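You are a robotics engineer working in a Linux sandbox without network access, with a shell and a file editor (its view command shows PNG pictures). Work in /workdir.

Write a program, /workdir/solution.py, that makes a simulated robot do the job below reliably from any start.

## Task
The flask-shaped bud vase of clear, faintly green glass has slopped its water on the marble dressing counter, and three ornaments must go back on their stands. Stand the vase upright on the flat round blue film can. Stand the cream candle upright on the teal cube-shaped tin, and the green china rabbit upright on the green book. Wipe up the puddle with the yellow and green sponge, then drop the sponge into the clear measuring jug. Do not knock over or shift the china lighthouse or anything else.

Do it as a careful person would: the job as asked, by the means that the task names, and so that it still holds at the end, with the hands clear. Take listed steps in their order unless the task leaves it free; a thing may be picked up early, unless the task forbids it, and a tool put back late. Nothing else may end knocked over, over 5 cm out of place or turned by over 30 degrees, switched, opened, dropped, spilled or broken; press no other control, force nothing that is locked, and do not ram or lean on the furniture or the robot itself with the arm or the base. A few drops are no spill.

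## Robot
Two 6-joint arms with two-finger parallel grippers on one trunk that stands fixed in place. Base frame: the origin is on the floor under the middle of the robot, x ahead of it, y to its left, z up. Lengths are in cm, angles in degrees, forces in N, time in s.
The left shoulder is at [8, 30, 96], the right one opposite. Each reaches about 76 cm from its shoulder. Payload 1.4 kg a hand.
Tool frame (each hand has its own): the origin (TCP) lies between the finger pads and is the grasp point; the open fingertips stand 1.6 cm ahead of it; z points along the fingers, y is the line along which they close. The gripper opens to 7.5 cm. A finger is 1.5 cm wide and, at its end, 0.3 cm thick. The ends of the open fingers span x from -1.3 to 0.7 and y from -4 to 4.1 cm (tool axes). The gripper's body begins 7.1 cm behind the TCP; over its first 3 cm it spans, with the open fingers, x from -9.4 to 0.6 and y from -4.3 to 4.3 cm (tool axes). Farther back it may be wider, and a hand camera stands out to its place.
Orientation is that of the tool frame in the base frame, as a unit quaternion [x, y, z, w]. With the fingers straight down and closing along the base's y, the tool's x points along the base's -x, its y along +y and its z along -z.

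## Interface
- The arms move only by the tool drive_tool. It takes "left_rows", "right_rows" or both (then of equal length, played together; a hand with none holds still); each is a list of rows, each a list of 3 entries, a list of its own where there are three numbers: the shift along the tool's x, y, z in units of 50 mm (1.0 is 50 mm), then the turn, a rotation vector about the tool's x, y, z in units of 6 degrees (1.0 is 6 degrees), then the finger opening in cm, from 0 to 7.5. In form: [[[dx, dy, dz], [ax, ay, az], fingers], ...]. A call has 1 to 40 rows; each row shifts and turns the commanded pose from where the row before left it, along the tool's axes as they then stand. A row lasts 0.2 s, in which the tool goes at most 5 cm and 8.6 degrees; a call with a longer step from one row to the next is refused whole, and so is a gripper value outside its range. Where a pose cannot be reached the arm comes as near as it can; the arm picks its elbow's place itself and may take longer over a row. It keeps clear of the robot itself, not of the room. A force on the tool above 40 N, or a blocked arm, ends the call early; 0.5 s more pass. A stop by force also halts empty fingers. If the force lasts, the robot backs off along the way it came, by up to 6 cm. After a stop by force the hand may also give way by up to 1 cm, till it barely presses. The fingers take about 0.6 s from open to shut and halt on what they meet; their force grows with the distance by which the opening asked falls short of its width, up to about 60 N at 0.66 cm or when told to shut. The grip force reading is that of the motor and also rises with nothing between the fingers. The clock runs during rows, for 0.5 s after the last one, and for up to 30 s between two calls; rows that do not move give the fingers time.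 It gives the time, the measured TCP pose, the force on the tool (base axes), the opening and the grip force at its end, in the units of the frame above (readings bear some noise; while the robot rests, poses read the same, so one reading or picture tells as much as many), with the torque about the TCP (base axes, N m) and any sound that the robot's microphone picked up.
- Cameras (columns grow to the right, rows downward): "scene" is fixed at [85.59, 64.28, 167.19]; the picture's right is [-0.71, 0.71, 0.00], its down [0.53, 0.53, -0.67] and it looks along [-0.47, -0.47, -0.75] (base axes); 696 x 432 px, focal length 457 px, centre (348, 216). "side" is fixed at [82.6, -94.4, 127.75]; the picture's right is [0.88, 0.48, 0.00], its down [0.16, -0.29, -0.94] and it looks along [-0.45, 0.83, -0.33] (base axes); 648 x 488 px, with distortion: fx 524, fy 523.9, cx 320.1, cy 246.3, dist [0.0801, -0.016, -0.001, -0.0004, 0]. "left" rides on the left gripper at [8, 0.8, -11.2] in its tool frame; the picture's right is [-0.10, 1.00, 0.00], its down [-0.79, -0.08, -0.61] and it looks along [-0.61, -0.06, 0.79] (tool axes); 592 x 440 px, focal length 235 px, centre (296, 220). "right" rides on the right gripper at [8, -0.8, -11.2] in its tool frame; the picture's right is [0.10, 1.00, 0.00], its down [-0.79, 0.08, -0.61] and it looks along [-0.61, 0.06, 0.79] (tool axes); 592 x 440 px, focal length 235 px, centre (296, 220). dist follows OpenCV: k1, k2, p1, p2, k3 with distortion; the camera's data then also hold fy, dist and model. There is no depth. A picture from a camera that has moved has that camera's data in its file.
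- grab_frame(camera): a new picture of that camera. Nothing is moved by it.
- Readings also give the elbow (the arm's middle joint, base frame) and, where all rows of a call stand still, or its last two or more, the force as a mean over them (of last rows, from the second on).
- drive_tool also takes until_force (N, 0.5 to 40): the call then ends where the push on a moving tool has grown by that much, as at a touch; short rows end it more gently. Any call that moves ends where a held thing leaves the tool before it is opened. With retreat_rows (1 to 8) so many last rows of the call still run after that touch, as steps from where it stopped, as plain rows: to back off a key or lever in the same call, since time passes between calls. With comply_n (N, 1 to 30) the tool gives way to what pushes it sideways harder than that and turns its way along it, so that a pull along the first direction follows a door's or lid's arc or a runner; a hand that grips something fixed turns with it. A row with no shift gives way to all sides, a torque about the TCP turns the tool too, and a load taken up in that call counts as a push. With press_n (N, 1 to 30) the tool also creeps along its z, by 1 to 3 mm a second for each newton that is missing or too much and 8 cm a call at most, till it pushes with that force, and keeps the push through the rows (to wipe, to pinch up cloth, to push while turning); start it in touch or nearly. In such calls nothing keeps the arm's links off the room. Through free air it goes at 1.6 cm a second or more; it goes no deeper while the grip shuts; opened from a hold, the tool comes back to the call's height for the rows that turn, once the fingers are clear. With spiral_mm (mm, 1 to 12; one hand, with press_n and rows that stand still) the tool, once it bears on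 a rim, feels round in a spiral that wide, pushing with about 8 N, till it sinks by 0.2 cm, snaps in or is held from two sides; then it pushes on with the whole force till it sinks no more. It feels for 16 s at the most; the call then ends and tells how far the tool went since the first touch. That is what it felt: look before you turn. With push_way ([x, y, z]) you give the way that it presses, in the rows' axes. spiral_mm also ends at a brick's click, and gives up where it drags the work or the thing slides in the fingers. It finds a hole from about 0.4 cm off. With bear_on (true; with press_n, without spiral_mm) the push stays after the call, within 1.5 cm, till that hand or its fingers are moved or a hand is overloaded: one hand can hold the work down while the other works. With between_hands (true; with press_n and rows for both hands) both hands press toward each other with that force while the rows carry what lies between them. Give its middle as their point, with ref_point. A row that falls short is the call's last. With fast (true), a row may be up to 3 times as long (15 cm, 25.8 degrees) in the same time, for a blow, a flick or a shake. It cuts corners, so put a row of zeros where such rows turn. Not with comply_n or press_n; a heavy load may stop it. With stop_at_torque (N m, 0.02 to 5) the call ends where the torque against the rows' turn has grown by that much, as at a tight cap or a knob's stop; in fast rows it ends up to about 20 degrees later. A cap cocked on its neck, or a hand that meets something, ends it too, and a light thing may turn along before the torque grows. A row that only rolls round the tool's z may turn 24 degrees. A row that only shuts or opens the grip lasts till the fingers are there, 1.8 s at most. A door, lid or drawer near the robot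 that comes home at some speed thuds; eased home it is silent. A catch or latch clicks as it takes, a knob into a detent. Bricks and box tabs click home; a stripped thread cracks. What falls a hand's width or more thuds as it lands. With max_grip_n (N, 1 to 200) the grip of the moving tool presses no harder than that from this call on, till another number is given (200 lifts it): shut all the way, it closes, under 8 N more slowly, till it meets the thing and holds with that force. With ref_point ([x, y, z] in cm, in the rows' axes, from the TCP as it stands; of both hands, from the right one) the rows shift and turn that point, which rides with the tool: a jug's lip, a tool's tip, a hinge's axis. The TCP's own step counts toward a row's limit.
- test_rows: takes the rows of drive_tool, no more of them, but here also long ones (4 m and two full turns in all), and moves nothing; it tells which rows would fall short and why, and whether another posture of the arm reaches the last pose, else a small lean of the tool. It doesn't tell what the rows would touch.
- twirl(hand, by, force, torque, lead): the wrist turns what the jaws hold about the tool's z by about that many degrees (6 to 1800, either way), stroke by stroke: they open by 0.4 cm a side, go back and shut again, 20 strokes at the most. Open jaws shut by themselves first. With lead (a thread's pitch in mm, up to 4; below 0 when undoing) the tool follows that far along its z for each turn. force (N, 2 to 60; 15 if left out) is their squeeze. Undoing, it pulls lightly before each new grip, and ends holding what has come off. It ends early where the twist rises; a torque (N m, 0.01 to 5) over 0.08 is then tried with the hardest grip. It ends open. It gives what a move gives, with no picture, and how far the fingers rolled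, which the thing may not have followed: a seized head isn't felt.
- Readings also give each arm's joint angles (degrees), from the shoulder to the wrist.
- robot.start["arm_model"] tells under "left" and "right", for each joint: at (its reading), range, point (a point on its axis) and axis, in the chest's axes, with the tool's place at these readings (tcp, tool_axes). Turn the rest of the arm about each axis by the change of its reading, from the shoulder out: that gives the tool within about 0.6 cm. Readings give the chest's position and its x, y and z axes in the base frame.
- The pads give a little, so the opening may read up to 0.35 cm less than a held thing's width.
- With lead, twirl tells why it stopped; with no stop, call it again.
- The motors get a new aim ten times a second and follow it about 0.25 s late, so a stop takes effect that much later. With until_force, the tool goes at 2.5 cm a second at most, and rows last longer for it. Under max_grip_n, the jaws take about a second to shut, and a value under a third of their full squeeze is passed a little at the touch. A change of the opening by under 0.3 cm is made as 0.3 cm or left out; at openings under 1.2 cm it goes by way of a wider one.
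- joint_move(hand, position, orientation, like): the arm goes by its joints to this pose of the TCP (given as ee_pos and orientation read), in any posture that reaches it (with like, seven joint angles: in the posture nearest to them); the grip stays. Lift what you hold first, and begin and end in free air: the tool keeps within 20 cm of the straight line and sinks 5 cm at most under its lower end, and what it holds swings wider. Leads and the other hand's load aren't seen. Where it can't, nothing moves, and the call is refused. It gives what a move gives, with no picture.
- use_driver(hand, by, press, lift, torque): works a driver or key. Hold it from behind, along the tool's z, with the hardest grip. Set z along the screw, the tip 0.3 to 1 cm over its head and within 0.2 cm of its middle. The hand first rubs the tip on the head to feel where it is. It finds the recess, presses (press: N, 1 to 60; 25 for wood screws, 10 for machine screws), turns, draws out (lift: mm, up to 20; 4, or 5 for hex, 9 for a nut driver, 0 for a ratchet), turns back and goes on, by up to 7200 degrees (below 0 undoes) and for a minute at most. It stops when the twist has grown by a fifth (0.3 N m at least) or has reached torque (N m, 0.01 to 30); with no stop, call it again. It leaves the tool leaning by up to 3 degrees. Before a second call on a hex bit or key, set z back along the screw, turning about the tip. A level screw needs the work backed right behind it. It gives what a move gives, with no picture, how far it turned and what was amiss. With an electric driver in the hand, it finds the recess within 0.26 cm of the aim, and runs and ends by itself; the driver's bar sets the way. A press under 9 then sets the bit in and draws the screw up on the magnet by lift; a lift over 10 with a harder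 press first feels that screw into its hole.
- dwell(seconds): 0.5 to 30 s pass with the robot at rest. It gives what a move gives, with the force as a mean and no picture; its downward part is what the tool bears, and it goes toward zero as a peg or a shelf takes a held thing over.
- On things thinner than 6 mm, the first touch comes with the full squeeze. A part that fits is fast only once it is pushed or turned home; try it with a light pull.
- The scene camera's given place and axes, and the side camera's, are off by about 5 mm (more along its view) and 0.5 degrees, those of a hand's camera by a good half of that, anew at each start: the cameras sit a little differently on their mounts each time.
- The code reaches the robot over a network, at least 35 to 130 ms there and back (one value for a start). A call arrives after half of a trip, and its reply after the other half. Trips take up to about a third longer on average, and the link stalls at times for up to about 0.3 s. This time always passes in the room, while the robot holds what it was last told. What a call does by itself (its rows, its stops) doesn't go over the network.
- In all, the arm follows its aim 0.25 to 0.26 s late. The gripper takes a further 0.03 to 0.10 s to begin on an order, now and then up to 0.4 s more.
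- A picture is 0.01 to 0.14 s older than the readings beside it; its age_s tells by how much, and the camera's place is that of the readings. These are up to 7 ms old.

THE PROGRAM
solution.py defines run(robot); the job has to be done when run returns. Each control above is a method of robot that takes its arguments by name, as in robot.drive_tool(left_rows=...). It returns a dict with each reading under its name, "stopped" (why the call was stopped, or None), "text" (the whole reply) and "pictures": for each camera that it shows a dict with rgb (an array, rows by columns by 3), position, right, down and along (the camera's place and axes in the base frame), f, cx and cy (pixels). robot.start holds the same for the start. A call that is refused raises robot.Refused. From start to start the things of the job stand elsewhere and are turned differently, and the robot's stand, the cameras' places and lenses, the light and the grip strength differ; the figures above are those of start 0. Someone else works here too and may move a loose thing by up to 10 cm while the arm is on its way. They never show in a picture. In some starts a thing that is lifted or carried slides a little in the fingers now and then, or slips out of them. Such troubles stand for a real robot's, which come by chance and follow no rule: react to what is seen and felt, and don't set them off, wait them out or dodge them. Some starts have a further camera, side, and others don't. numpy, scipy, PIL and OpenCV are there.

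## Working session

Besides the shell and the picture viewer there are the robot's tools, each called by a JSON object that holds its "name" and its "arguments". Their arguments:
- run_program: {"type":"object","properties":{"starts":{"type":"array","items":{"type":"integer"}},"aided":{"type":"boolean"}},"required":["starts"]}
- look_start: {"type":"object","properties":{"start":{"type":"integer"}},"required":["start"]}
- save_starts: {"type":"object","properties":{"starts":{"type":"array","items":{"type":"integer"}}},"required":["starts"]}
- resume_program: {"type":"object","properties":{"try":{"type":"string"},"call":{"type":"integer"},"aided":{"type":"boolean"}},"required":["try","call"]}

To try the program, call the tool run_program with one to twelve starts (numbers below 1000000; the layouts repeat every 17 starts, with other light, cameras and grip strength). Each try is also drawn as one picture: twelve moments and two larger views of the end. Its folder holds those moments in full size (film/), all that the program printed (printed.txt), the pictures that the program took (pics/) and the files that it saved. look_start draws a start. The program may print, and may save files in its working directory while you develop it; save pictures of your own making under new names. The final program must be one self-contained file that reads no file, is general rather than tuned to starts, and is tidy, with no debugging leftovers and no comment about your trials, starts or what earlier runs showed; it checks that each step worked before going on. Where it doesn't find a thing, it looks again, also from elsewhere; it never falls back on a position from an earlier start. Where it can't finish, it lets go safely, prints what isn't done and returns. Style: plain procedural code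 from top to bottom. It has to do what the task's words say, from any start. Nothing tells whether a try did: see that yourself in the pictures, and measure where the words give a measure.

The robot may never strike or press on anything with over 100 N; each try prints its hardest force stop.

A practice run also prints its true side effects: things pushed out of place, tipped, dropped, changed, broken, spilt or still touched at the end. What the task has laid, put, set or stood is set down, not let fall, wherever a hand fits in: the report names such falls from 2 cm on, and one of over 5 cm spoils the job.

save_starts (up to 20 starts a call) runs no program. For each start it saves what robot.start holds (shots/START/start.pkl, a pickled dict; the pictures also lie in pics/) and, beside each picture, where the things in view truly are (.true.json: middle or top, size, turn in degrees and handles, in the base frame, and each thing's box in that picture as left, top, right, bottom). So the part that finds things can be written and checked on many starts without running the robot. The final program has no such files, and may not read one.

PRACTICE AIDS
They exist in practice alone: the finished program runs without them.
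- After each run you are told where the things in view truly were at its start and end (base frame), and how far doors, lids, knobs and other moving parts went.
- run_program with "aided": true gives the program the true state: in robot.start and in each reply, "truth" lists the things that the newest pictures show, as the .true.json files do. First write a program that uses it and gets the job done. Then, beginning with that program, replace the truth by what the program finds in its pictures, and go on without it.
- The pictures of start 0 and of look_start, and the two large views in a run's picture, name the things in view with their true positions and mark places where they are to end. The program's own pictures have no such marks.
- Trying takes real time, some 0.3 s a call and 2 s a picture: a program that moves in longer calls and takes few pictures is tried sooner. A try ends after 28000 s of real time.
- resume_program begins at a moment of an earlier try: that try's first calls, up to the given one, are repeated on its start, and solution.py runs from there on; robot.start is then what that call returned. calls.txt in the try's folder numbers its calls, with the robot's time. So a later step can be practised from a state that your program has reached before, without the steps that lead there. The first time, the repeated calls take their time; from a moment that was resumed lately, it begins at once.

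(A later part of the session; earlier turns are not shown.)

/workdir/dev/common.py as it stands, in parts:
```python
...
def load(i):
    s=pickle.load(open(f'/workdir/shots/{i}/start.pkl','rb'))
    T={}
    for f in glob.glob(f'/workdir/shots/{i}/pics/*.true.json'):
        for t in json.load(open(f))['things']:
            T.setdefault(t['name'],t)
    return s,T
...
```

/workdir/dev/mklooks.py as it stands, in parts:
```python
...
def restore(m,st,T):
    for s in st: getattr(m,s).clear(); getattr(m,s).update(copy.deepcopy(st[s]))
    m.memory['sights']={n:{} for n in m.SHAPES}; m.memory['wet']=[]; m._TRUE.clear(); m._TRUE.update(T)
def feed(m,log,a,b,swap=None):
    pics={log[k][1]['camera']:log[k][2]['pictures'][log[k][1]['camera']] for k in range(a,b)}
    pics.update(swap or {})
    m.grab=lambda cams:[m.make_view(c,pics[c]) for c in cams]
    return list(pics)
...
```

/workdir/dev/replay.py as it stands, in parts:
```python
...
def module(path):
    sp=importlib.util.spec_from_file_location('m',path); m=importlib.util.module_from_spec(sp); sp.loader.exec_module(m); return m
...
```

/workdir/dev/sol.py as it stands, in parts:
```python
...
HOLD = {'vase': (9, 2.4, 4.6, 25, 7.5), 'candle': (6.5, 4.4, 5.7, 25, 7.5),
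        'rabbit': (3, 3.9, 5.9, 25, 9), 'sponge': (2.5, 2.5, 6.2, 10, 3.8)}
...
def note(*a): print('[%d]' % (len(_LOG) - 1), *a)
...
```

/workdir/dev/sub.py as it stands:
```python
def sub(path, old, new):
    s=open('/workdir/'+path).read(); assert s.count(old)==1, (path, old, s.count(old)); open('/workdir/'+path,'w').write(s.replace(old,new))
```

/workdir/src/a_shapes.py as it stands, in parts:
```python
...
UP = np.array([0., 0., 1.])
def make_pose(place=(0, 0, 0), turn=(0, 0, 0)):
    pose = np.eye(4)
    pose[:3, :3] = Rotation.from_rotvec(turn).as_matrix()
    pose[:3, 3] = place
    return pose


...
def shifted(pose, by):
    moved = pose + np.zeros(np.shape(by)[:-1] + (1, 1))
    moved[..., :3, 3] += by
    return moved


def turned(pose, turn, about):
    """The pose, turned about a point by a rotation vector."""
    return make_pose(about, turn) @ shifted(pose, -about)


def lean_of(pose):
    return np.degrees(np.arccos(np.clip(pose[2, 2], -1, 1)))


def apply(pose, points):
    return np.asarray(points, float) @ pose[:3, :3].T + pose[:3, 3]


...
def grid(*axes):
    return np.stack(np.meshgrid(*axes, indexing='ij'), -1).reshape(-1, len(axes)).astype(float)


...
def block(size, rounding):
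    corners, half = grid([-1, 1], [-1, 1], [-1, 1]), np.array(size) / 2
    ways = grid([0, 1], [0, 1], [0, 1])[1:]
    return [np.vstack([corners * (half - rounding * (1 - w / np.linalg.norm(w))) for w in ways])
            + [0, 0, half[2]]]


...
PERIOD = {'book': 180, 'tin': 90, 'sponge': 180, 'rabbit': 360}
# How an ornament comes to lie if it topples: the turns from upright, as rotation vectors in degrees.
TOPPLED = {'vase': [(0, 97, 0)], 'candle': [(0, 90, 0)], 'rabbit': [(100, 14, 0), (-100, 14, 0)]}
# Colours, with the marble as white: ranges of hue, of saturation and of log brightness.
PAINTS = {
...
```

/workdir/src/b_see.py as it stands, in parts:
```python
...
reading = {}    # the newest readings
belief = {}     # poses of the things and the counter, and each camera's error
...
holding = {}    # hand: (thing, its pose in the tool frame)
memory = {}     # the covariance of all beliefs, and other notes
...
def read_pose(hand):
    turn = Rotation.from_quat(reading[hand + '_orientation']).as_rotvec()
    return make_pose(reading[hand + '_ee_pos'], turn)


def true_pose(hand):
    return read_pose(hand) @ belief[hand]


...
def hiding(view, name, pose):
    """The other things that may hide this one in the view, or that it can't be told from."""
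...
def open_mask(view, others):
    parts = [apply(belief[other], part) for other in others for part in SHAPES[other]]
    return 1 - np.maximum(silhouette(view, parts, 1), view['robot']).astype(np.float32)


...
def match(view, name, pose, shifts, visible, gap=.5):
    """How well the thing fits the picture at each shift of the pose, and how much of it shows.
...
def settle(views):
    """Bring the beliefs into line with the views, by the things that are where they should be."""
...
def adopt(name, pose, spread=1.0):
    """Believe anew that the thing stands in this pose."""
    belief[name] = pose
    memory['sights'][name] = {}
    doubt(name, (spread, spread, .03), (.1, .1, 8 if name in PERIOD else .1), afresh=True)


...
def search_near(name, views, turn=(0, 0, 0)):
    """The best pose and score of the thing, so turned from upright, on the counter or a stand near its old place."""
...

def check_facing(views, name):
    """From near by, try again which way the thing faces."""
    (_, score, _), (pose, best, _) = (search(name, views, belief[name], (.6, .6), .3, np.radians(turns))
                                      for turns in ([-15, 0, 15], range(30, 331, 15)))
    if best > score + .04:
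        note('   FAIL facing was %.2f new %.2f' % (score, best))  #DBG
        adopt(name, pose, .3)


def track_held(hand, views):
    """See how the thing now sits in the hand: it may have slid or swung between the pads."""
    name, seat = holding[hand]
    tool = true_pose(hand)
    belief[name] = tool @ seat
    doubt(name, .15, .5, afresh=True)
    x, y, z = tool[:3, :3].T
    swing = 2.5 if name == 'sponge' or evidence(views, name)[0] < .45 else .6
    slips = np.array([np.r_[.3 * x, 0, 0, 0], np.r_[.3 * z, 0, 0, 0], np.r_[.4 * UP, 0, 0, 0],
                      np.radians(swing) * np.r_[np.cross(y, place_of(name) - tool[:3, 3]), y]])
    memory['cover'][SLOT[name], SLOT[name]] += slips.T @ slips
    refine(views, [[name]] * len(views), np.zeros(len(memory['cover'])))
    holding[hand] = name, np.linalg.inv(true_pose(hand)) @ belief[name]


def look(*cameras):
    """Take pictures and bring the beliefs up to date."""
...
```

```bash
cd /workdir/dev; export OMP_NUM_THREADS=1; time timeout 550 python3 t_lie.py 016_start320020 016_start260015 > /tmp/lie1.out 2>&1; cut -c1-150 /tmp/lie1.out | head -40
```

```text
016_start320020 17 rabbit lesc tilt 0 was 0.33 | up 0.26 err 0.2 | lying 0.37 err 3.2 lost False [ 0.14 -0.97 -0.19]
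016_start320020 31 rabbit lesc tilt 0 was 0.21 | up 0.39 err 1.2 | lying 0.56 err 4.3 lost False [-0.05 -0.98 -0.19]
016_start320020 35 rabbit lesc tilt 0 was 0.26 | up 0.69 err 4.5 | lying 0.76 err 3.5 lost False [-0.44 -0.88 -0.19]
016_start320020 46 rabbit lesc tilt 0 was 0.39 | up 0.40 err 1.4 | lying 0.56 err 3.5 lost False [-0.44 -0.88 -0.19]
016_start320020 50 rabbit lesc tilt 0 was 0.05 | up 0.28 err 0.7 | lying 0.30 err 3.5 lost False [-0.44 -0.88 -0.19]
016_start320020 53 rabbit risc tilt 0 was 0.15 | up 0.26 err 1.0 | lying 0.47 err 3.2 lost False [ 0.23 -0.96 -0.19]
016_start320020 67 rabbit risc tilt 0 was 0.16 | up 0.36 err 0.1 | lying 0.41 err 3.2 lost False [ 0.14 -0.97 -0.19]
016_start320020 71 rabbit risc tilt 0 was 0.19 | up 0.31 err 0.6 | lying 0.61 err 4.3 lost False [-0.05 -0.98 -0.19]
016_start320020 75 rabbit risc tilt 0 was 0.18 | up 0.33 err 0.6 | lying 0.62 err 3.6 lost False [-0.44 -0.88 -0.19]
016_start320020 83 rabbit risc tilt 0 was 0.19 | up 0.33 err 0.6 | lying 0.61 err 4.0 lost False [-0.44 -0.88 -0.19]
016_start320020 86 rabbit risc tilt 0 was 0.01 | up 0.42 err 0.1 | lying 0.28 err 4.5 lost False [ 0.97  0.12 -0.19]
016_start320020 106 rabbit risc tilt 102 was -0.50 | up 0.26 err 4.1 | lying 0.65 err 0.7 lost True [ 0.93  0.3  -0.19]
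016_start320020 111 rabbit lerisc tilt 102 was -0.47 | up 0.24 err 4.2 | lying 0.56 err 0.7 lost True [ 0.93  0.3  -0.19]
016_start320020 118 rabbit lerisc tilt 102 was -0.38 | up 0.23 err 4.2 | lying 0.54 err 0.7 lost True [ 0.93  0.3  -0.19]
016_start320020 125 rabbit lerisc tilt 102 was -0.27 | up 0.18 err 4.3 | lying 0.58 err 1.0 lost True [ 0.96  0.21 -0.19]
016_start260015 10 vase lesc tilt 0 was -0.02 | up 0.84 err 0.3 | lying 0.33 err 5.4 lost False [ 0.76 -0.64 -0.12]
016_start260015 14 rabbit lesc tilt 0 was 0.33 | up 0.32 err 0.5 | lying 0.24 err 3.2 lost False [-0.29 -0.94 -0.19]
016_start260015 48 rabbit lesc tilt 0 was 0.41 | up 0.28 err 0.9 | lying 0.28 err 3.2 lost False [-0.29 -0.94 -0.19]
016_start260015 73 rabbit risc tilt 0 was 0.41 | up 0.33 err 0.3 | lying 0.32 err 4.1 lost False [ 0.91  0.37 -0.19]
016_start260015 73 vase risc tilt 0 was 0.67 | up 0.62 err 0.6 | lying 0.52 err 4.8 lost False [-0.7  -0.71 -0.12]
016_start260015 73 candle risc tilt 90 was -0.10 | up 0.08 err 4.7 | lying 0.16 err 2.8 lost True [ 0.58 -0.82  0.  ]
016_start260015 76 rabbit lesc tilt 0 was 0.32 | up 0.42 err 0.5 | lying 0.55 err 4.5 lost False [-0.14 -0.97 -0.19]
016_start260015 76 candle lesc tilt 90 was -0.41 | up -0.08 err 66.3 | lying 0.21 err 63.0 lost False [ 0.01 -1.    0.  ]
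016_start260015 79 rabbit lesc tilt 0 was 0.34 | up 0.22 err 0.8 | lying 0.28 err 5.0 lost False [-0.14 -0.97 -0.19]
016_start260015 79 candle lesc tilt 90 was -0.52 | up 0.11 err 62.4 | lying 0.00 err 63.8 lost True [-0.94 -0.34  0.  ]
016_start260015 84 candle lerisc tilt 90 was -0.49 | up 0.06 err 62.4 | lying 0.23 err 62.4 lost True [0.5  0.87 0.  ]
016_start260015 91 candle lerisc tilt 90 was -0.02 | up 0.03 err 62.5 | lying 0.24 err 61.9 lost True [ 0.01 -1.    0.  ]
016_start260015 98 candle lerisc tilt 90 was -0.49 | up -0.11 err 61.5 | lying 0.31 err 61.2 lost True [ 0.01 -1.    0.  ]
016_start260015 105 rabbit lerisc tilt 0 was 0.44 | up 0.39 err 0.4 | lying 0.19 err 4.5 lost False [ 0.29 -0.94 -0.19]
016_start260015 105 candle lerisc tilt 90 was -0.37 | up -0.23 err 66.7 | lying -0.06 err 62.0 lost True [0.7  0.71 0.  ]
real	0m48.922s
user	1m16.850s
sys	0m2.525s
```

```bash
cd /workdir/dev; cat > /tmp/e.py <<'E'
from sub import sub
sub('src/a_shapes.py','''# How an ornament comes to lie if it topples: the turns from upright, as rotation vectors in degrees.
TOPPLED = {'vase': [(0, 97, 0)], 'candle': [(0, 90, 0)], 'rabbit': [(100, 14, 0), (-100, 14, 0)]}
''','''# A toppled rabbit comes to lie on either side: the turns from upright, as rotation vectors in degrees.
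TOPPLED = [(100, 14, 0), (-100, 14, 0)]
''')
sub('src/b_see.py','''def check_facing(views, name):''','''def find_toppled(views, name):
    """Search for a lost thing as it would lie if it had toppled."""
    pose, score = max((search_near(name, views, turn) for turn in TOPPLED), key=lambda found: found[1])
    note('   FAIL toppled? %.2f' % score, pose[:3, 3].round(1), pose[:3, 2].round(2))  #DBG
    if score > .45:
        adopt(name, pose)
        memory['lost'].discard(name)
        settle(views)


def check_facing(views, name):''')
sub('src/b_see.py','''def track_held(hand, views):''','''def check_swing(views, name, axis):
    """Try whether the held thing has swung far about the line between the pads."""
    angles, shifts = np.arange(-120, 121, 8), grid(*[[-.5, 0, .5]] * 3)
    poses = [turned(belief[name], np.radians(angle) * axis, apply(belief[name], UP * HOLD[name][0]))
             for angle in angles]
    masks = [open_mask(view, hiding(view, name, belief[name])) for view in views]
    scores = np.array([sum(match(view, name, pose, shifts, mask)[0] for view, mask in zip(views, masks))
                       for pose in poses])
    k, j = np.unravel_index(scores.argmax(), scores.shape)
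    memory['swing'] = (angles[k], scores.max(), scores[abs(angles) < 10].max(), scores.max(1))  #DBG
    if scores[k, j] > scores[abs(angles) < 10].max() + .15:
        note('   FAIL swing %d %.2f was %.2f' % memory['swing'][:3])  #DBG
        belief[name] = shifted(poses[k], shifts[j])


def track_held(hand, views):''')
sub('src/b_see.py','''    x, y, z = tool[:3, :3].T
''','''    x, y, z = tool[:3, :3].T
    if name == 'rabbit':    # it alone is top-heavy in the grip
        check_swing(views, name, y)
''')
E
PYTHONPATH=. python3 /tmp/e.py; sh build.sh; cat > t_swing.py <<'E'
"""t_swing.py: check_swing on all logged looks with the rabbit in the hand"""
from mklooks import *
import glob,json
def pic(run,n):
    j=json.load(open(f'/workdir/runs/{run}/pics/{n}.json')); j['rgb']=cv2.imread(f'/workdir/runs/{run}/pics/{n}.png')[...,::-1].copy(); return j
def test(run):
    m=module('/workdir/dev/sol.py'); m.note=lambda *a:None; m.report=lambda v:None; m.follow=lambda v,n:False
    log=pickle.load(open(f'/workdir/runs/{run}/log.pkl','rb')); out=[]
    for a,b,st,T in pickle.load(open(f'looks/{run}.pkl','rb')):
        if not any(h[0]=='rabbit' for h in st['holding'].values()): continue
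        restore(m,st,T); m.look(*feed(m,log,a,b)); s=m.memory['swing']; far=np.abs(np.arange(-120,121,8))>20
        out.append('%d:%d/%.2f(%+.2f,far%+.2f)'%(b-1,s[0],s[1],s[1]-s[2],s[3][far].max()-s[2]))
    return run,out
if __name__=='__main__':
    m=module('/workdir/dev/sol.py'); m.note=lambda *a:None; m.report=lambda v:None; m.follow=lambda v,n:False
    log=pickle.load(open('/workdir/runs/019_start79/log.pkl','rb')); np.set_printoptions(precision=2,suppress=True,linewidth=220)
    L=[l for l in pickle.load(open('looks/019_start79.pkl','rb')) if any(h[0]=='rabbit' for h in l[2]['holding'].values())]; ims=[]
    for (a,b,st,T),n in zip(L,(121,126,130)):
      for cams in (('right','scene','side'),('right','scene')):
        restore(m,st,T); P={c:pic('018_start79','%03d_%s'%(n+i,c)) for i,c in enumerate(cams)}
        eye=lambda p: m.make_pose(p['position'])@np.block([[np.c_[p['right'],p['down'],p['along']],np.zeros((3,1))],[np.zeros((1,3)),1]])
        new=eye(P['right'])@np.linalg.inv(eye(log[a][2]['pictures']['right']))@m.read_pose('right')
        m.reading['right_ee_pos']=new[:3,3].tolist(); m.reading['right_orientation']=m.Rotation.from_matrix(new[:3,:3]).as_quat().tolist()
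        m.belief['rabbit']=m.true_pose('right')@m.holding['right'][1]
        feed(m,log,a,b,P); V=m.look(*cams); print(n,len(cams),m.memory['swing'][:3],'lean',m.lean_of(m.belief['rabbit']),m.memory['swing'][3][::2])
    if len(sys.argv)>1:
        with Pool(2) as p:
            for run,out in p.imap(test,[f[6:-4] for f in sorted(glob.glob('looks/*.pkl'))]): print(run[:3]+run[9:],' '.join(out[:6]))
E
export OMP_NUM_THREADS=1; time python3 t_swing.py all 2>&1 | cut -c1-220
```

```text
121 3 (np.int64(80), np.float32(1.2704765), np.float32(0.26344168)) lean 81.74687821704913 [-0.17  0.21  0.5   0.43  0.22  0.26  0.3   0.26  0.12 -0.06 -0.07  0.18  1.01  1.22  1.16  0.7 ]
121 2 (np.int64(80), np.float32(1.1898031), np.float32(0.3286859)) lean 81.72110027043828 [0.09 0.4  0.72 0.54 0.21 0.32 0.3  0.33 0.24 0.17 0.19 0.52 1.1  1.04 0.99 0.63]
126 3 (np.int64(80), np.float32(0.6508314), np.float32(0.06640832)) lean 82.129060958211 [ 0.04  0.15  0.48  0.38  0.12  0.11  0.11  0.07 -0.02 -0.28 -0.18  0.06  0.41  0.57  0.5   0.41]
126 2 (np.int64(80), np.float32(0.62427455), np.float32(0.09730552)) lean 82.12414818518192 [ 0.18  0.25  0.5   0.38  0.12  0.11  0.12  0.1   0.08 -0.07  0.    0.2   0.51  0.57  0.5   0.41]
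130 3 (np.int64(80), np.float32(0.5052909), np.float32(0.016667306)) lean 81.42330620868178 [ 0.08  0.17  0.39  0.35  0.04  0.07  0.07  0.02  0.01 -0.13 -0.06  0.1   0.49  0.42  0.4   0.17]
130 2 (np.int64(72), np.float32(0.49074173), np.float32(0.026675139)) lean 73.61458402113338 [ 0.13  0.2   0.39  0.34  0.04  0.07  0.07  0.03  0.03 -0.02  0.01  0.13  0.49  0.4   0.38  0.17]
01159 91:112/0.64(+0.18,far+0.18) 94:96/0.76(+0.40,far+0.40) 97:-104/0.79(+0.40,far+0.40) 101:112/0.73(+0.44,far+0.44) 104:96/0.75(+0.36,far+0.36) 107:104/0.50(+0.27,far+0.27)
01263 109:-88/0.82(+0.28,far+0.28) 114:-88/0.77(+0.42,far+0.42) 119:-80/0.69(+0.43,far+0.43)
01264 117:40/0.85(+0.05,far+0.05) 122:-80/0.61(+0.15,far+0.15) 126:-72/0.49(+0.07,far+0.07)
01265 115:-88/0.98(+0.42,far+0.42) 120:-64/0.78(+0.23,far+0.23) 124:112/0.81(+0.44,far+0.44)
01266 122:112/0.70(+0.12,far+0.12) 127:112/0.73(+0.12,far+0.12) 132:-16/0.53(+0.04,far+0.01)
01267 139:48/1.22(+0.18,far+0.18) 144:80/0.54(+0.20,far+0.20) 149:88/0.39(+0.22,far+0.22)
01268 111:-40/0.81(+0.06,far+0.06) 115:-40/0.56(+0.11,far+0.11) 119:-40/0.44(+0.11,far+0.11)
01269 107:24/0.49(+0.10,far+0.10) 112:96/0.58(+0.26,far+0.26) 116:88/0.72(+0.43,far+0.43)
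016100005 111:-72/0.75(+0.24,far+0.24) 115:-88/0.75(+0.45,far+0.45) 119:-88/0.61(+0.42,far+0.42)
016130003 108:-72/0.79(+0.18,far+0.18) 112:-88/0.79(+0.41,far+0.41) 115:-80/0.67(+0.36,far+0.36)
016170007 185:-72/0.90(+0.16,far+0.16) 188:-64/0.79(+0.28,far+0.28) 191:120/0.68(+0.29,far+0.29)
016180008 94:-80/0.90(+0.36,far+0.36) 98:-88/0.70(+0.37,far+0.37) 101:-88/0.62(+0.31,far+0.31)
016230012 103:-72/0.59(+0.04,far+0.04) 107:-48/0.74(+0.30,far+0.30) 111:-48/0.56(+0.21,far+0.21)
016260015 122:-64/1.05(+0.37,far+0.37) 126:120/0.72(+0.44,far+0.44) 129:120/0.56(+0.36,far+0.36)
016270016 124:16/0.86(+0.17,far+0.12) 128:-80/0.69(+0.41,far+0.41) 131:-80/0.56(+0.27,far+0.27)
016310019 98:-72/0.96(+0.29,far+0.29) 101:88/0.85(+0.41,far+0.41) 104:120/0.70(+0.36,far+0.36)
016320020 100:-88/0.75(+0.33,far+0.33)
016350023 131:72/0.78(+0.18,far+0.18) 168:-72/0.79(+0.29,far+0.29) 172:-56/0.68(+0.27,far+0.27) 175:120/0.55(+0.23,far+0.23)
016420029 125:88/0.88(+0.18,far+0.18) 129:96/0.64(+0.35,far+0.35) 133:112/0.55(+0.23,far+0.23)
016480035 95:-80/0.80(+0.23,far+0.23) 99:120/0.76(+0.31,far+0.31) 103:120/0.58(+0.25,far+0.25)
017100005 107:-72/0.71(+0.32,far+0.32) 111:-88/0.72(+0.41,far+0.41) 115:-80/0.63(+0.45,far+0.45)
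017110001 91:-72/0.76(+0.35,far+0.35) 95:-80/0.70(+0.43,far+0.43) 98:-80/0.64(+0.45,far+0.45)
017160006 95:-40/0.63(+0.16,far+0.16) 99:-48/0.62(+0.25,far+0.25) 102:-48/0.63(+0.28,far+0.28)
017170007 106:-72/0.93(+0.22,far+0.22) 109:96/0.83(+0.42,far+0.42) 113:120/0.57(+0.24,far+0.24)
017260015 106:72/1.02(+0.36,far+0.36) 110:104/0.80(+0.44,far+0.44) 114:-56/0.72(+0.47,far+0.47)
017270016 165:16/1.07(+0.17,far+0.11) 169:-88/0.62(+0.35,far+0.35) 173:-80/0.60(+0.35,far+0.35)
017290018 100:-40/0.82(+0.21,far+0.21) 103:120/0.70(+0.12,far+0.12) 106:112/0.60(+0.08,far+0.08)
017320020 96:-80/0.73(+0.26,far+0.26) 100:-80/0.76(+0.47,far+0.47) 103:-80/0.70(+0.39,far+0.39)
01979 115:-72/0.76(+0.21,far+0.21) 120:-80/0.71(+0.48,far+0.48) 126:-80/0.67(+0.46,far+0.46)
real	0m53.363s
user	1m29.980s
sys	0m4.616s
```

```bash
cd /workdir && cmp solution.py dev/final_v1.py && echo same && wc -l solution.py && ls && ls -d */ | head -40
```

```text
same
1526 solution.py
dev
pics
runs
shots
solution.py
src
src_v1
start0
view
dev/
pics/
runs/
shots/
src/
src_v1/
start0/
view/
```

```bash
cd /workdir && sed -n 1,520p solution.py
```

```text
"""Stand three ornaments on their stands, wipe up the puddle, drop the sponge in the jug.

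Lengths are in cm. A pose is a 4 x 4 matrix; a thing's own origin is the middle of its foot.
The things are found by fitting the outlines of their known shapes to the pictures. The same
fit tells where each camera truly is, and so how far a hand lies from where its motors say.
"""
import cv2
import numpy as np
from scipy.spatial.transform import Rotation

# ---------------------------------------------------------------- geometry

SIDE = {'left': 1, 'right': -1}
UP = np.array([0., 0., 1.])


def make_pose(place=(0, 0, 0), turn=(0, 0, 0)):
    pose = np.eye(4)
    pose[:3, :3] = Rotation.from_rotvec(turn).as_matrix()
    pose[:3, 3] = place
    return pose


def tool_pose(place, heading, tilt):
    """Fingers tilted from straight down toward the heading, closing on a level line."""
    pose = make_pose(place)
    pose[:3, :3] = Rotation.from_euler('ZY', [heading, 180 - tilt], degrees=True).as_matrix()
    return pose


def shifted(pose, by):
    moved = pose + np.zeros(np.shape(by)[:-1] + (1, 1))
    moved[..., :3, 3] += by
    return moved


def apply(pose, points):
    return np.asarray(points, float) @ pose[:3, :3].T + pose[:3, 3]


def turn_between(a, b):
    """The rotation vector from pose a to pose b, in a's axes."""
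    return Rotation.from_matrix(a[:3, :3].T @ b[:3, :3]).as_rotvec()


def between(a, b, step=2.0, turn_step=5.0):
    """Poses on the straight way from a (left out) to b."""
    shift, turn = b[:3, 3] - a[:3, 3], turn_between(a, b)
    n = int(max(1, np.ceil(np.linalg.norm(shift) / step),
                np.ceil(np.degrees(np.linalg.norm(turn)) / turn_step)))
    return [shifted(a @ make_pose(turn=turn * k / n), shift * k / n) for k in range(1, n + 1)]


def grid(*axes):
    return np.stack(np.meshgrid(*axes, indexing='ij'), -1).reshape(-1, len(axes)).astype(float)


def ring(z, radius, n=28):
    angle = np.arange(n) * 2 * np.pi / n
    return np.c_[radius * np.cos(angle), radius * np.sin(angle), np.full(n, z)]


def lathe(*profile):
    """A round body through the (height, radius) pairs, as convex parts."""
    return [np.vstack([ring(*a), ring(*b)]) for a, b in zip(profile, profile[1:])]


def egg(middle, radii):
    rings = [ring(np.sin(t), np.cos(t), 18) for t in np.radians(np.arange(-80, 81, 20))]
    return [np.vstack(rings) * radii + middle]


def block(size, rounding):
    corners, half = grid([-1, 1], [-1, 1], [-1, 1]), np.array(size) / 2
    ways = grid([0, 1], [0, 1], [0, 1])[1:]
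    return [np.vstack([corners * (half - rounding * (1 - w / np.linalg.norm(w))) for w in ways])
            + [0, 0, half[2]]]


# ---------------------------------------------------------------- the things of the job

STAND_OF = {'vase': 'can', 'candle': 'tin', 'rabbit': 'book'}
LOOSE = (*STAND_OF, 'sponge')     # what the hands carry
COUNTER_Z = 81.0
COUNTER_THICKNESS = 3.0
SHAPES = {
    'book': block((12.5, 18, 2.5), .05),
    'can': lathe((0, 6.45), (1.9, 6.52)),
    'tin': block((8.95, 8.95, 8), .55),
    'sponge': block((9, 6, 3.2), .35),
    'rabbit': (lathe((0, 2.2), (.4, 2.2)) + egg((0, 0, 2.7), (2.9, 2.35, 2.5))
               + egg((1.8, 0, 6), (1.8, 1.5, 1.6))
               + egg((1.4, .7, 8.4), (.4, .4, 1.7)) + egg((1.4, -.7, 8.4), (.4, .4, 1.7))),
    'vase': lathe((0, 2.5), (3, 3.3), (8.5, 1.35), (13, 2)),
    'candle': lathe((0, 2.6), (10, 2.6)),
    'lighthouse': lathe((0, 3), (1.2, 3), (1.3, 2.1), (9.2, 1.4), (9.6, 2), (9.7, 1),
                        (11.2, 1.4), (12.7, .1)),
    'jug': lathe((0, 5), (14.5, 5.9)),
}
HEIGHT = {name: np.vstack(parts)[:, 2].max() for name, parts in SHAPES.items()}
GIRTH = {name: np.abs(np.vstack(parts)[:, :2]).max(0).min() for name, parts in SHAPES.items()}
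# The book is known by its cover, and the white lighthouse by its brown band, lamp and roof.
BAND = (4.2, 1.85), (5.6, 1.7)
PAINTED = dict(SHAPES, book=[block((12.5, 18, .25), .05)[0] + [0, 0, 2.25]],
               lighthouse=lathe(*BAND) + lathe((9.7, 1), (11.1, 1), (11.2, 1.4), (12.7, .1)))
GREEN = ('book', 'sponge', 'rabbit', 'vase')
GLASS = ('vase', 'jug')
PALE = ('vase', 'jug', 'candle')    # they vanish where a picture is overexposed
# The turn, in degrees, after which a thing looks the same again.
PERIOD = {'book': 180, 'tin': 90, 'sponge': 180, 'rabbit': 360}
# Colours, with the marble as white: ranges of hue, of saturation and of log brightness.
PAINTS = {
    'book': [((190, 262), (.13, 2), (-2.5, -.25))],
    'can': [((75, 140), (.12, 2), (-2.5, 0))],
    'tin': [((160, 197), (.14, 2), (-2.5, 0)), ((160, 210), (.14, 2), (-2.5, -.75))],
    'sponge': [((200, 296), (.3, 3), (-2.5, 0))],
    'rabbit': [((195, 280), (.08, 2), (-3, -.55))],
    'vase': [((200, 268), (.07, .6), (-1.1, .3))],
    'candle': [((268, 309), (.045, .36), (-.85, .3))],
    'lighthouse': [((275, 340), (.22, 2), (-1.8, -.1))],
}

OPEN = 7.5
# An open finger's outline as its own camera sees it, in the tool frame, from its inner face.
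FINGER_EDGE = np.array([[-5.44, 0, -5.5], [-1.13, 0, .8], [-.24, 0, 1.6], [.41, .03, 1.6], [.5, .3, 1.6],
                        [.6, .66, -1], [.6, 1.23, -2.5], [.6, 1.88, -4]])


def hand_parts(opening):
    """The fingers, the gripper's body and its barrel, as convex parts in the tool frame."""
    root = [[.7, 0, 0], [.6, 0, -6.8], [.6, 1.9, -6.4], [-1.5, 2.7, -6.8], [-5.5, 2.7, -6.8], [-8, 0, -6.8]]
    finger = np.vstack([FINGER_EDGE, root]) + [0, opening / 2, 0]
    body = grid([-9.4, .8], [-4.3, 4.3], [-10.1, -6.6])
    barrel = lathe((-19, 2.9), (-10, 2.9))[0] - [4.4, 0, 0]
    return [finger, finger * [1, -1, 1], body, barrel]


# ---------------------------------------------------------------- what is known

robot = None
reading = {}    # the newest readings
belief = {}     # poses of the things and the counter, and each camera's error
mount = {}      # how far a hand camera sits off its nominal place, in the tool frame
holding = {}    # hand: (thing, its pose in the tool frame)
memory = {}     # the covariance of all beliefs, and other notes
SLOT = {name: slice(6 * k, 6 * k + 6) for k, name in
        enumerate(['scene', 'side', 'left', 'right', 'counter', *SHAPES])}


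def doubt(name, shift, turn, afresh=False):
    """Widen a belief by these standard deviations (cm, degrees)."""
    cover, slot = memory['cover'], SLOT[name]
    if afresh:
        cover[slot, :] = cover[:, slot] = 0
    spread = np.r_[np.broadcast_to(shift, 3), np.radians(np.broadcast_to(turn, 3))]
    cover[slot, slot] += np.diag(spread ** 2 + 1e-9)


def doubt_hand(hand, way):
    """A hand's error changes as it goes this far, but its shift stays small."""
    shift, first = min(.04 + .015 * way, .5), SLOT[hand].start
    kept = np.sqrt(1 - (shift / .8) ** 2)
    belief[hand][:3, 3] *= kept
    memory['cover'][first:first + 3] *= kept
    memory['cover'][:, first:first + 3] *= kept
    doubt(hand, shift, min(.15 + .04 * way, 1.5))


def begin(the_robot):
    global robot
    robot = the_robot
    for store in (reading, belief, mount, holding, memory):
        store.clear()
    reading.update(robot.start)
    memory.update(cover=np.eye(6 * len(SLOT)), white={}, usual={}, sights={}, lost=set(), wet=[],
                  opening=dict.fromkeys(SIDE, OPEN))
    for camera in ('scene', 'side', 'left', 'right'):
        belief[camera] = np.eye(4)
        doubt(camera, .6, 4 if camera in SIDE else .5, afresh=True)


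def read_pose(hand):
    turn = Rotation.from_quat(reading[hand + '_orientation']).as_rotvec()
    return make_pose(reading[hand + '_ee_pos'], turn)


def true_pose(hand):
    return read_pose(hand) @ belief[hand]


def place_of(name):
    return belief[name][:3, 3]


def middle_of(name):
    return apply(belief[name], [0, 0, HEIGHT[name] / 2])


def top_of(name):
    return apply(belief[name], UP * HEIGHT[name])


def known_things():
    return [name for name in SHAPES if name in belief]


# ---------------------------------------------------------------- pictures

def project(view, points):
    local = (points - view['eye'][:3, 3]) @ view['eye'][:3, :3]
    depth = np.maximum(local[..., 2], .01)
    x, y = local[..., 0] / depth, local[..., 1] / depth
    if 'dist' in view:
        k1, k2, p1, p2, k3 = view['dist']
        r2 = np.minimum(x * x + y * y, 1.5)
        gain = 1 + r2 * (k1 + r2 * (k2 + r2 * k3))
        x, y = (x * gain + 2 * p1 * x * y + p2 * (r2 + 2 * x * x),
                y * gain + 2 * p2 * x * y + p1 * (r2 + 2 * y * y))
    return np.stack([view['cx'] + view['f'] * x, view['cy'] + view.get('fy', view['f']) * y], -1)


def depth_of(view, points):
    return (points - view['eye'][:3, 3]) @ view['eye'][:3, 2]


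def sample(image, pixels, outside=0):
    """The image at an array of pixels, which has two leading axes."""
    at = (np.clip(pixels, -9, 9999) - .5).astype(np.float32)
    return cv2.remap(image, at[..., 0], at[..., 1], cv2.INTER_LINEAR,
                     borderMode=cv2.BORDER_CONSTANT, borderValue=outside)


def silhouette(view, parts, grow=0):
    mask = np.zeros(view['rgb'].shape[:2], np.uint8)
    for part in parts:
        part = part[depth_of(view, part) > .3]
        if len(part) > 2:
            hull = cv2.convexHull(np.clip(project(view, part) - .5, -2e4, 2e4).astype(np.float32))
            cv2.fillConvexPoly(mask, np.round(hull * 8).astype(np.int32), 1, 8, 3)
    return cv2.dilate(mask, np.ones((2 * grow + 1,) * 2, np.uint8))


def outline(view, parts, count):
    """About so many points on the outline of the parts, and their outward ways in the picture."""
    if min(depth_of(view, part).min() for part in parts) < 1:
        return np.zeros((0, 3)), np.zeros((0, 2))
    pixels = [project(view, part).astype(np.float32) for part in parts]
    step = max(1.5, cv2.arcLength(cv2.convexHull(np.vstack(pixels)), True) / count)
    hulls = [cv2.convexHull(p, returnPoints=False)[:, 0] for p in pixels]
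    points, normals = [], []
    for part, flat, hull in zip(parts, pixels, hulls):
        loop = np.r_[hull, hull[0]]
        sides = np.diff(flat[loop], axis=0)
        lengths = np.hypot(*sides.T) + 1e-9
        run = np.r_[0, np.cumsum(lengths)]
        at = np.arange(step / 2, run[-1], step)
        k = np.searchsorted(run[:-1], at) - 1
        share = ((at - run[k]) / lengths[k])[:, None]
        points.append(part[loop[k]] * (1 - share) + part[loop[k + 1]] * share)
        normals.append(sides[k, ::-1] * [1, -1] / lengths[k, None])
    points, normals = np.vstack(points), np.vstack(normals)
    beside = project(view, points) + normals
    keep = np.ones(len(points), bool)
    for flat, hull in zip(pixels, hulls):
        corners = flat[hull]
        outward = (np.roll(corners, -1, 0) - corners)[:, ::-1] * [1, -1]
        keep &= (beside @ outward.T - (corners * outward).sum(1)).max(1) > 0
    return points[keep], normals[keep]


def aim(view):
    """Set the view's camera to where it is now believed to have been."""
    view['pivot'] = view['read'] @ belief[view['camera']]
    view['eye'] = view['pivot'] @ view['seat']


def robot_mask(view):
    parts = []
    for hand in SIDE:
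        tool = true_pose(hand)
        parts += [apply(tool, part) for part in hand_parts(reading[hand + '_width'])]
        if hand != view['camera']:
            joints = [apply(tool, [8, 0, -11.5]), apply(tool, [-8, 0, -16]), apply(tool, [-4.4, 0, -24]),
                      reading[hand + '_elbow'], [8, 30 * SIDE[hand], 96]]
            parts += [np.vstack(egg(a, r) + egg(b, 4.5)) for a, b, r in zip(joints, joints[1:], (2, 5, 4.5, 4.5))]
    mask = silhouette(view, parts, 4)
    if view['camera'] in SIDE:
        mask[int(view['cy'] + .55 * view['f']):] = 1
    return mask


def brighter_half(colours):
    return colours[colours[:, 2] >= np.median(colours[:, 2])]


def make_view(camera, picture):
    """A picture with its camera, its colours relative to the marble, and the robot masked out."""
    eye = make_pose(picture['position'])
    eye[:3, :3] = np.c_[picture['right'], picture['down'], picture['along']]
    view = dict(picture, camera=camera, read=eye, seat=np.eye(4), paint={})
    if camera in SIDE:
        view['read'] = read_pose(camera)
        view['seat'] = shifted(np.linalg.inv(view['read']) @ eye, mount.get(camera, np.zeros(3)))
    aim(view)
    view['robot'] = robot_mask(view)
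    smooth = cv2.blur(picture['rgb'], (3, 3))
    view['exposed'] = (smooth.min(2) < 246).astype(np.float32)
    unclipped = ((smooth.max(2) < 250) | (smooth.min(2) < 190)).astype(np.float32)
    log = np.log(cv2.GaussianBlur(picture['rgb'].astype(np.float32), (0, 0), .6) + 6)
    colour = np.dstack([log[..., 0] - log[..., 1], log[..., 2] - log[..., 1], log.mean(2)])
    front = place_of('counter')[0] if 'counter' in belief else 42
    top = grid(np.arange(2, 24) + front, np.arange(-60, 61), [COUNTER_Z])
    pixels = project(view, top[depth_of(view, top) > 2])[None]
    bare = sample(open_mask(view, known_things()), pixels) > .9 if pixels.size else np.zeros(0)
    if bare.sum() > 60:
        marble, true = sample(colour, pixels)[bare], sample(unclipped, pixels)[bare] > .99
        white = np.median(brighter_half(marble), 0)
        white[2] += .55 * (1 - sample(view['exposed'], pixels)[bare].mean())    # brighter than a picture can show
        if true.sum() > 20:
            white[:2] = np.median(brighter_half(marble[true]), 0)[:2]
        memory['white'][camera] = white
    colour -= memory['white'].get(camera, np.percentile(colour, 80, axis=(0, 1)))
    colour[..., :2] *= unclipped[..., None]
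    view['colour'] = colour
    return view


def paint(view, name):
    """For each pixel, how well it has the thing's colour, from 0 to 1."""
    if name not in view['paint']:
        red, blue, light = view['colour'].transpose(2, 0, 1)
        hue, saturation = np.degrees(np.arctan2(blue, red)) % 360, np.hypot(red, blue)
        if name == 'counter':
            match = np.clip(2 - saturation / .08, 0, 1) * np.clip((light + .75) / .2, 0, 1)
        else:
            match = np.zeros_like(hue)
            for ranges in PAINTS[name]:
                softness = (12, .6 * ranges[1][0], .2)
                fits = [np.clip(np.minimum(value - low, high - value) / soft + .5, 0, 1) for
                        value, (low, high), soft in zip((hue, saturation, light), ranges, softness)]
                match = np.maximum(match, np.prod(fits, 0))
        view['paint'][name] = match.astype(np.float32)
    return view['paint'][name]


def hiding(view, name, pose):
    """The other things that may hide this one in the view, or that it can't be told from."""
    eye, others = view['eye'][:2, 3], []
    for other in known_things():
        rise = place_of(other)[2] - pose[2, 3]
        nearer = np.linalg.norm(place_of(other)[:2] - eye) < np.linalg.norm(pose[:2, 3] - eye)
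        in_front = name == 'counter' or rise > 1 or nearer and rise + HEIGHT[other] > 1 and other != 'book'
        alike = name in GLASS and other not in GLASS or name in GREEN and other in GREEN
        if other != name and (in_front or alike):
            others.append(other)
    return others


def open_mask(view, others):
    parts = [apply(belief[other], part) for other in others for part in SHAPES[other]]
    return 1 - np.maximum(silhouette(view, parts, 1), view['robot']).astype(np.float32)


# ---------------------------------------------------------------- finding things

def edge_of(view, name, pose, count):
    """Points on the outline of a thing, or on the counter's front edge, and their outward ways."""
    if name != 'counter':
        points, normals = outline(view, [apply(pose, part) for part in PAINTED[name]], count)
        eye, local = (apply(np.linalg.inv(pose), p) for p in (view['eye'][:3, 3], points))
        sure = np.ones(len(points), bool)
        if name == 'book' and abs(eye[0]) > GIRTH[name]:    # the side that shows may be the green spine
            sure = local[:, 0] * np.sign(eye[0]) < GIRTH[name] - .2
        if name == 'candle' and eye[2] > HEIGHT[name]:      # the top looks as white as the marble
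            sure = local[:, 2] < HEIGHT[name] - .01
        if name == 'lighthouse':                            # the tower stands on the band's upper face
            behind = np.abs(local[:, 2] - BAND[1][0]) < .01
            points[behind] = apply(pose, local[behind] * [-1, -1, 1])
        return points[sure], normals[sure]
    drop = COUNTER_THICKNESS if view['eye'][0, 3] < pose[0, 3] else 0
    points = apply(pose, grid([0], np.linspace(-70, 70, 2 * count), [-drop]))
    points = points[depth_of(view, points) > 4]
    along = project(view, points + pose[:3, 1]) - project(view, points)
    return points, along[:, ::-1] * [1, -1] / np.linalg.norm(along, axis=1, keepdims=True)


def match(view, name, pose, shifts, visible, gap=.5):
    """How well the thing fits the picture at each shift of the pose, and how much of it shows.

    Its colour should lie just inside its outline and in its core, and not just outside.
    """
    points, normals = edge_of(view, name, pose, 48)
    count = len(points)
    if count < 8:
        return np.zeros(len(shifts)), np.zeros(len(shifts))
    across = normals @ view['eye'][:3, :2].T
    across *= np.maximum(gap, 1.2 * depth_of(view, points) / view['f'])[:, None]
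    core = points - (3 if name == 'counter' else 1) * across
    if name not in ('counter', 'jug', 'lighthouse'):
        core = apply(pose, np.vstack([(p[::max(1, len(p) // 7)] + p.mean(0)) / 2 for p in PAINTED[name]]))
    pixels = project(view, np.vstack([points - across, points + across, core]) + shifts[:, None])
    seen = sample(visible, pixels) * (sample(view['exposed'], pixels) if name in PALE else 1)
    seen = np.split(seen, [count, 2 * count], 1)
    if name == 'jug':
        return glass_match(view, pixels[:, :count], pixels[:, count:2 * count], seen[0] * seen[1])
    inner, outer, core = np.split(sample(paint(view, name), pixels), [count, 2 * count], 1)
    score = (.6 * (seen[0] * (1.5 * inner - .5)).mean(1) + .4 * (seen[2] * (1.5 * core - .5)).mean(1)
             - (seen[1] * outer).mean(1))
    return score, .6 * seen[0].mean(1) + .4 * seen[2].mean(1)


def glass_match(view, inner, outer, seen):
    """Clear glass shows as a slight dimming of whatever lies behind it."""
    change = sample(view['colour'], inner) - sample(view['colour'], outer)
    dimming, tint = -change[..., 2], np.hypot(change[..., 0], change[..., 1])
    fits = np.clip(dimming / .06, -.5, 1) * np.clip((.45 - np.abs(dimming)) / .15, 0, 1)
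    fits = fits * np.clip((.12 - tint) / .05, 0, 1)
    return (seen * fits).mean(1), seen.mean(1)


def free_spots(name, spots):
    """Those of the places where the thing could stand: on the counter and not in another thing."""
    free = spots[:, 0] > place_of('counter')[0] + 1
    for other in known_things():
        if other != name and abs(place_of(other)[2] - spots[0, 2]) < 1:
            free &= np.linalg.norm(spots - place_of(other), axis=1) > GIRTH[name] + GIRTH[other] - 1
    return free


def search(name, views, middle, reach, step=1.0, turns=None):
    """The best pose of the thing around the middle in all views together, its score, how much shows."""
    if turns is None:
        turns = np.radians(np.arange(0, PERIOD.get(name, 1), 45 if name == 'rabbit' else 15))
    spots = grid(*(np.arange(-r, r + step / 2, step) for r in reach), [0])
    if step >= 1 and name != 'counter':
        spots = spots[free_spots(name, spots + middle[:3, 3])]
    if step >= 1 and name in PAINTS and len(spots):
        centres = (spots + apply(middle, PAINTED[name][len(PAINTED[name]) // 3].mean(0)))[None]
        hints = [sample(cv2.blur(paint(v, name), (9, 9)), project(v, centres))[0] for v in views]
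        spots = spots[np.max(hints, 0) > .1]
    best = (-9, middle, 0)
    tiles = np.round(spots / 9)
    for tile in np.unique(tiles, axis=0):
        near = spots[(tiles == tile).all(1)]
        base = shifted(middle, near.mean(0))
        masks = [open_mask(view, hiding(view, name, base)) for view in views]
        for turn in turns:
            pose = base.copy()
            pose[:3, :3] = make_pose(turn=UP * turn)[:3, :3] @ base[:3, :3]
            score, shown = np.sum([match(view, name, pose, near - near.mean(0), mask, .3 + .35 * step)
                                   for view, mask in zip(views, masks)], 0)
            k = np.argmax(score)
            if score[k] > best[0]:
                best = (score[k], shifted(pose, near[k] - near.mean(0)), shown[k])
    if step >= 1 and best[0] > -9:
        turns = np.radians(np.arange(-2, 3) * (12 if name == 'rabbit' else 4)) if name in PERIOD else [0]
        return search(name, views, best[1], np.minimum(reach, 1.2), .3, turns)
    return best[1], best[0] / max(best[2], .5), best[2]


def search_counter(name, views):
    """Search the whole front of the counter; for the lighthouse, the part where the ornaments are."""
    middle, reach = place_of('counter') + [17, 0, 0], 68
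    ornaments = [place_of(other)[1] for other in STAND_OF if other in belief]
    if name == 'lighthouse' and ornaments:
        middle[1], reach = np.mean(ornaments), 32
    return search(name, views, make_pose(middle), (16, reach))


def register(view):
    """A first rough fix of a hand camera: the error that brings the known things into place."""
    slot = SLOT[view['camera']]
    cover = memory['cover'][slot, slot] + np.diag([.1] * 3 + [1e-4] * 3)
    root, draw = np.linalg.cholesky(cover), np.random.default_rng(0)
    names = [name for name in known_things() if name != 'jug' and not carried(name)]
    masks = {name: open_mask(view, hiding(view, name, belief[name])) for name in names}
    axes, pivot = view['pivot'][:3, :3], view['pivot'][:3, 3]
    best = np.zeros(6)
    for spread in (1.2, .5, .2):
        tries = np.vstack([best, best + spread * draw.standard_normal((900, 6))])
        errors = tries @ root.T
        score = -.025 * (tries ** 2).sum(1)
        for name in names:
            shifts = errors[:, :3] @ axes.T + np.cross(errors[:, 3:] @ axes.T, middle_of(name) - pivot)
            score += np.maximum(match(view, name, belief[name], -shifts, masks[name], .8)[0], 0)
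        best = tries[np.argmax(score)]
    return root @ best


def edge_offsets(view, name, reach):
    """Outline points, their outward ways, and how far out the edge truly lies, in pixels."""
    points, normals = edge_of(view, name, belief[name], 70)
    if not len(points):
        return points, normals, np.zeros(0), np.zeros(0)
    scale = view['f'] / depth_of(view, points)
    steps = np.linspace(-1, 1, 41) * (np.maximum(reach * scale, 2) + 1.5)[:, None]
    rays = project(view, points)[:, None] + steps[..., None] * normals[:, None]
    seen = sample(open_mask(view, hiding(view, name, belief[name])), rays).min(1) > .5
    colour = sample(paint(view, name), rays)
    level = np.clip(colour[:, :14].mean(1, keepdims=True) / 2, .3, .5)
    run = np.cumsum(colour - level, 1)
    k, row = run.argmax(1), np.arange(len(points))
    offsets = (steps[row, k] + steps[row, np.minimum(k + 1, 40)]) / 2
    clear = (run[row, k] > .2 * (k + 1)) & (run[row, k] - run[:, -1] > .15 * (40 - k))
    astride = rays[row, k][:, None] + [[-2.5], [2.5]] * normals[:, None]
    step = np.diff(sample(view['colour'], astride), axis=1)[:, 0] * [2, 2, 1]
    good = seen & clear & (k > 3) & (k < 37) & (np.linalg.norm(step, axis=1) > .1)    # shadows have no sharp edge
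    if reach < .7:
        slope = np.linalg.norm(np.diff(sample(view['rgb'].astype(np.float32), rays), axis=1), axis=2)
        halfway = (steps[:, 1:] + steps[:, :-1]) / 2
        weight = (slope * np.exp(-.5 * ((halfway - offsets[:, None]) / 1.5) ** 2)) ** 3 + 1e-9
        offsets = (weight * halfway).sum(1) / weight.sum(1)
    return points[good], normals[good], offsets[good], scale[good]


def nudge(change, views):
    """Move all beliefs by their share of a change."""
    for name, slot in SLOT.items():
        if name in belief:
            step = make_pose(change[slot][:3], change[slot][3:])
```

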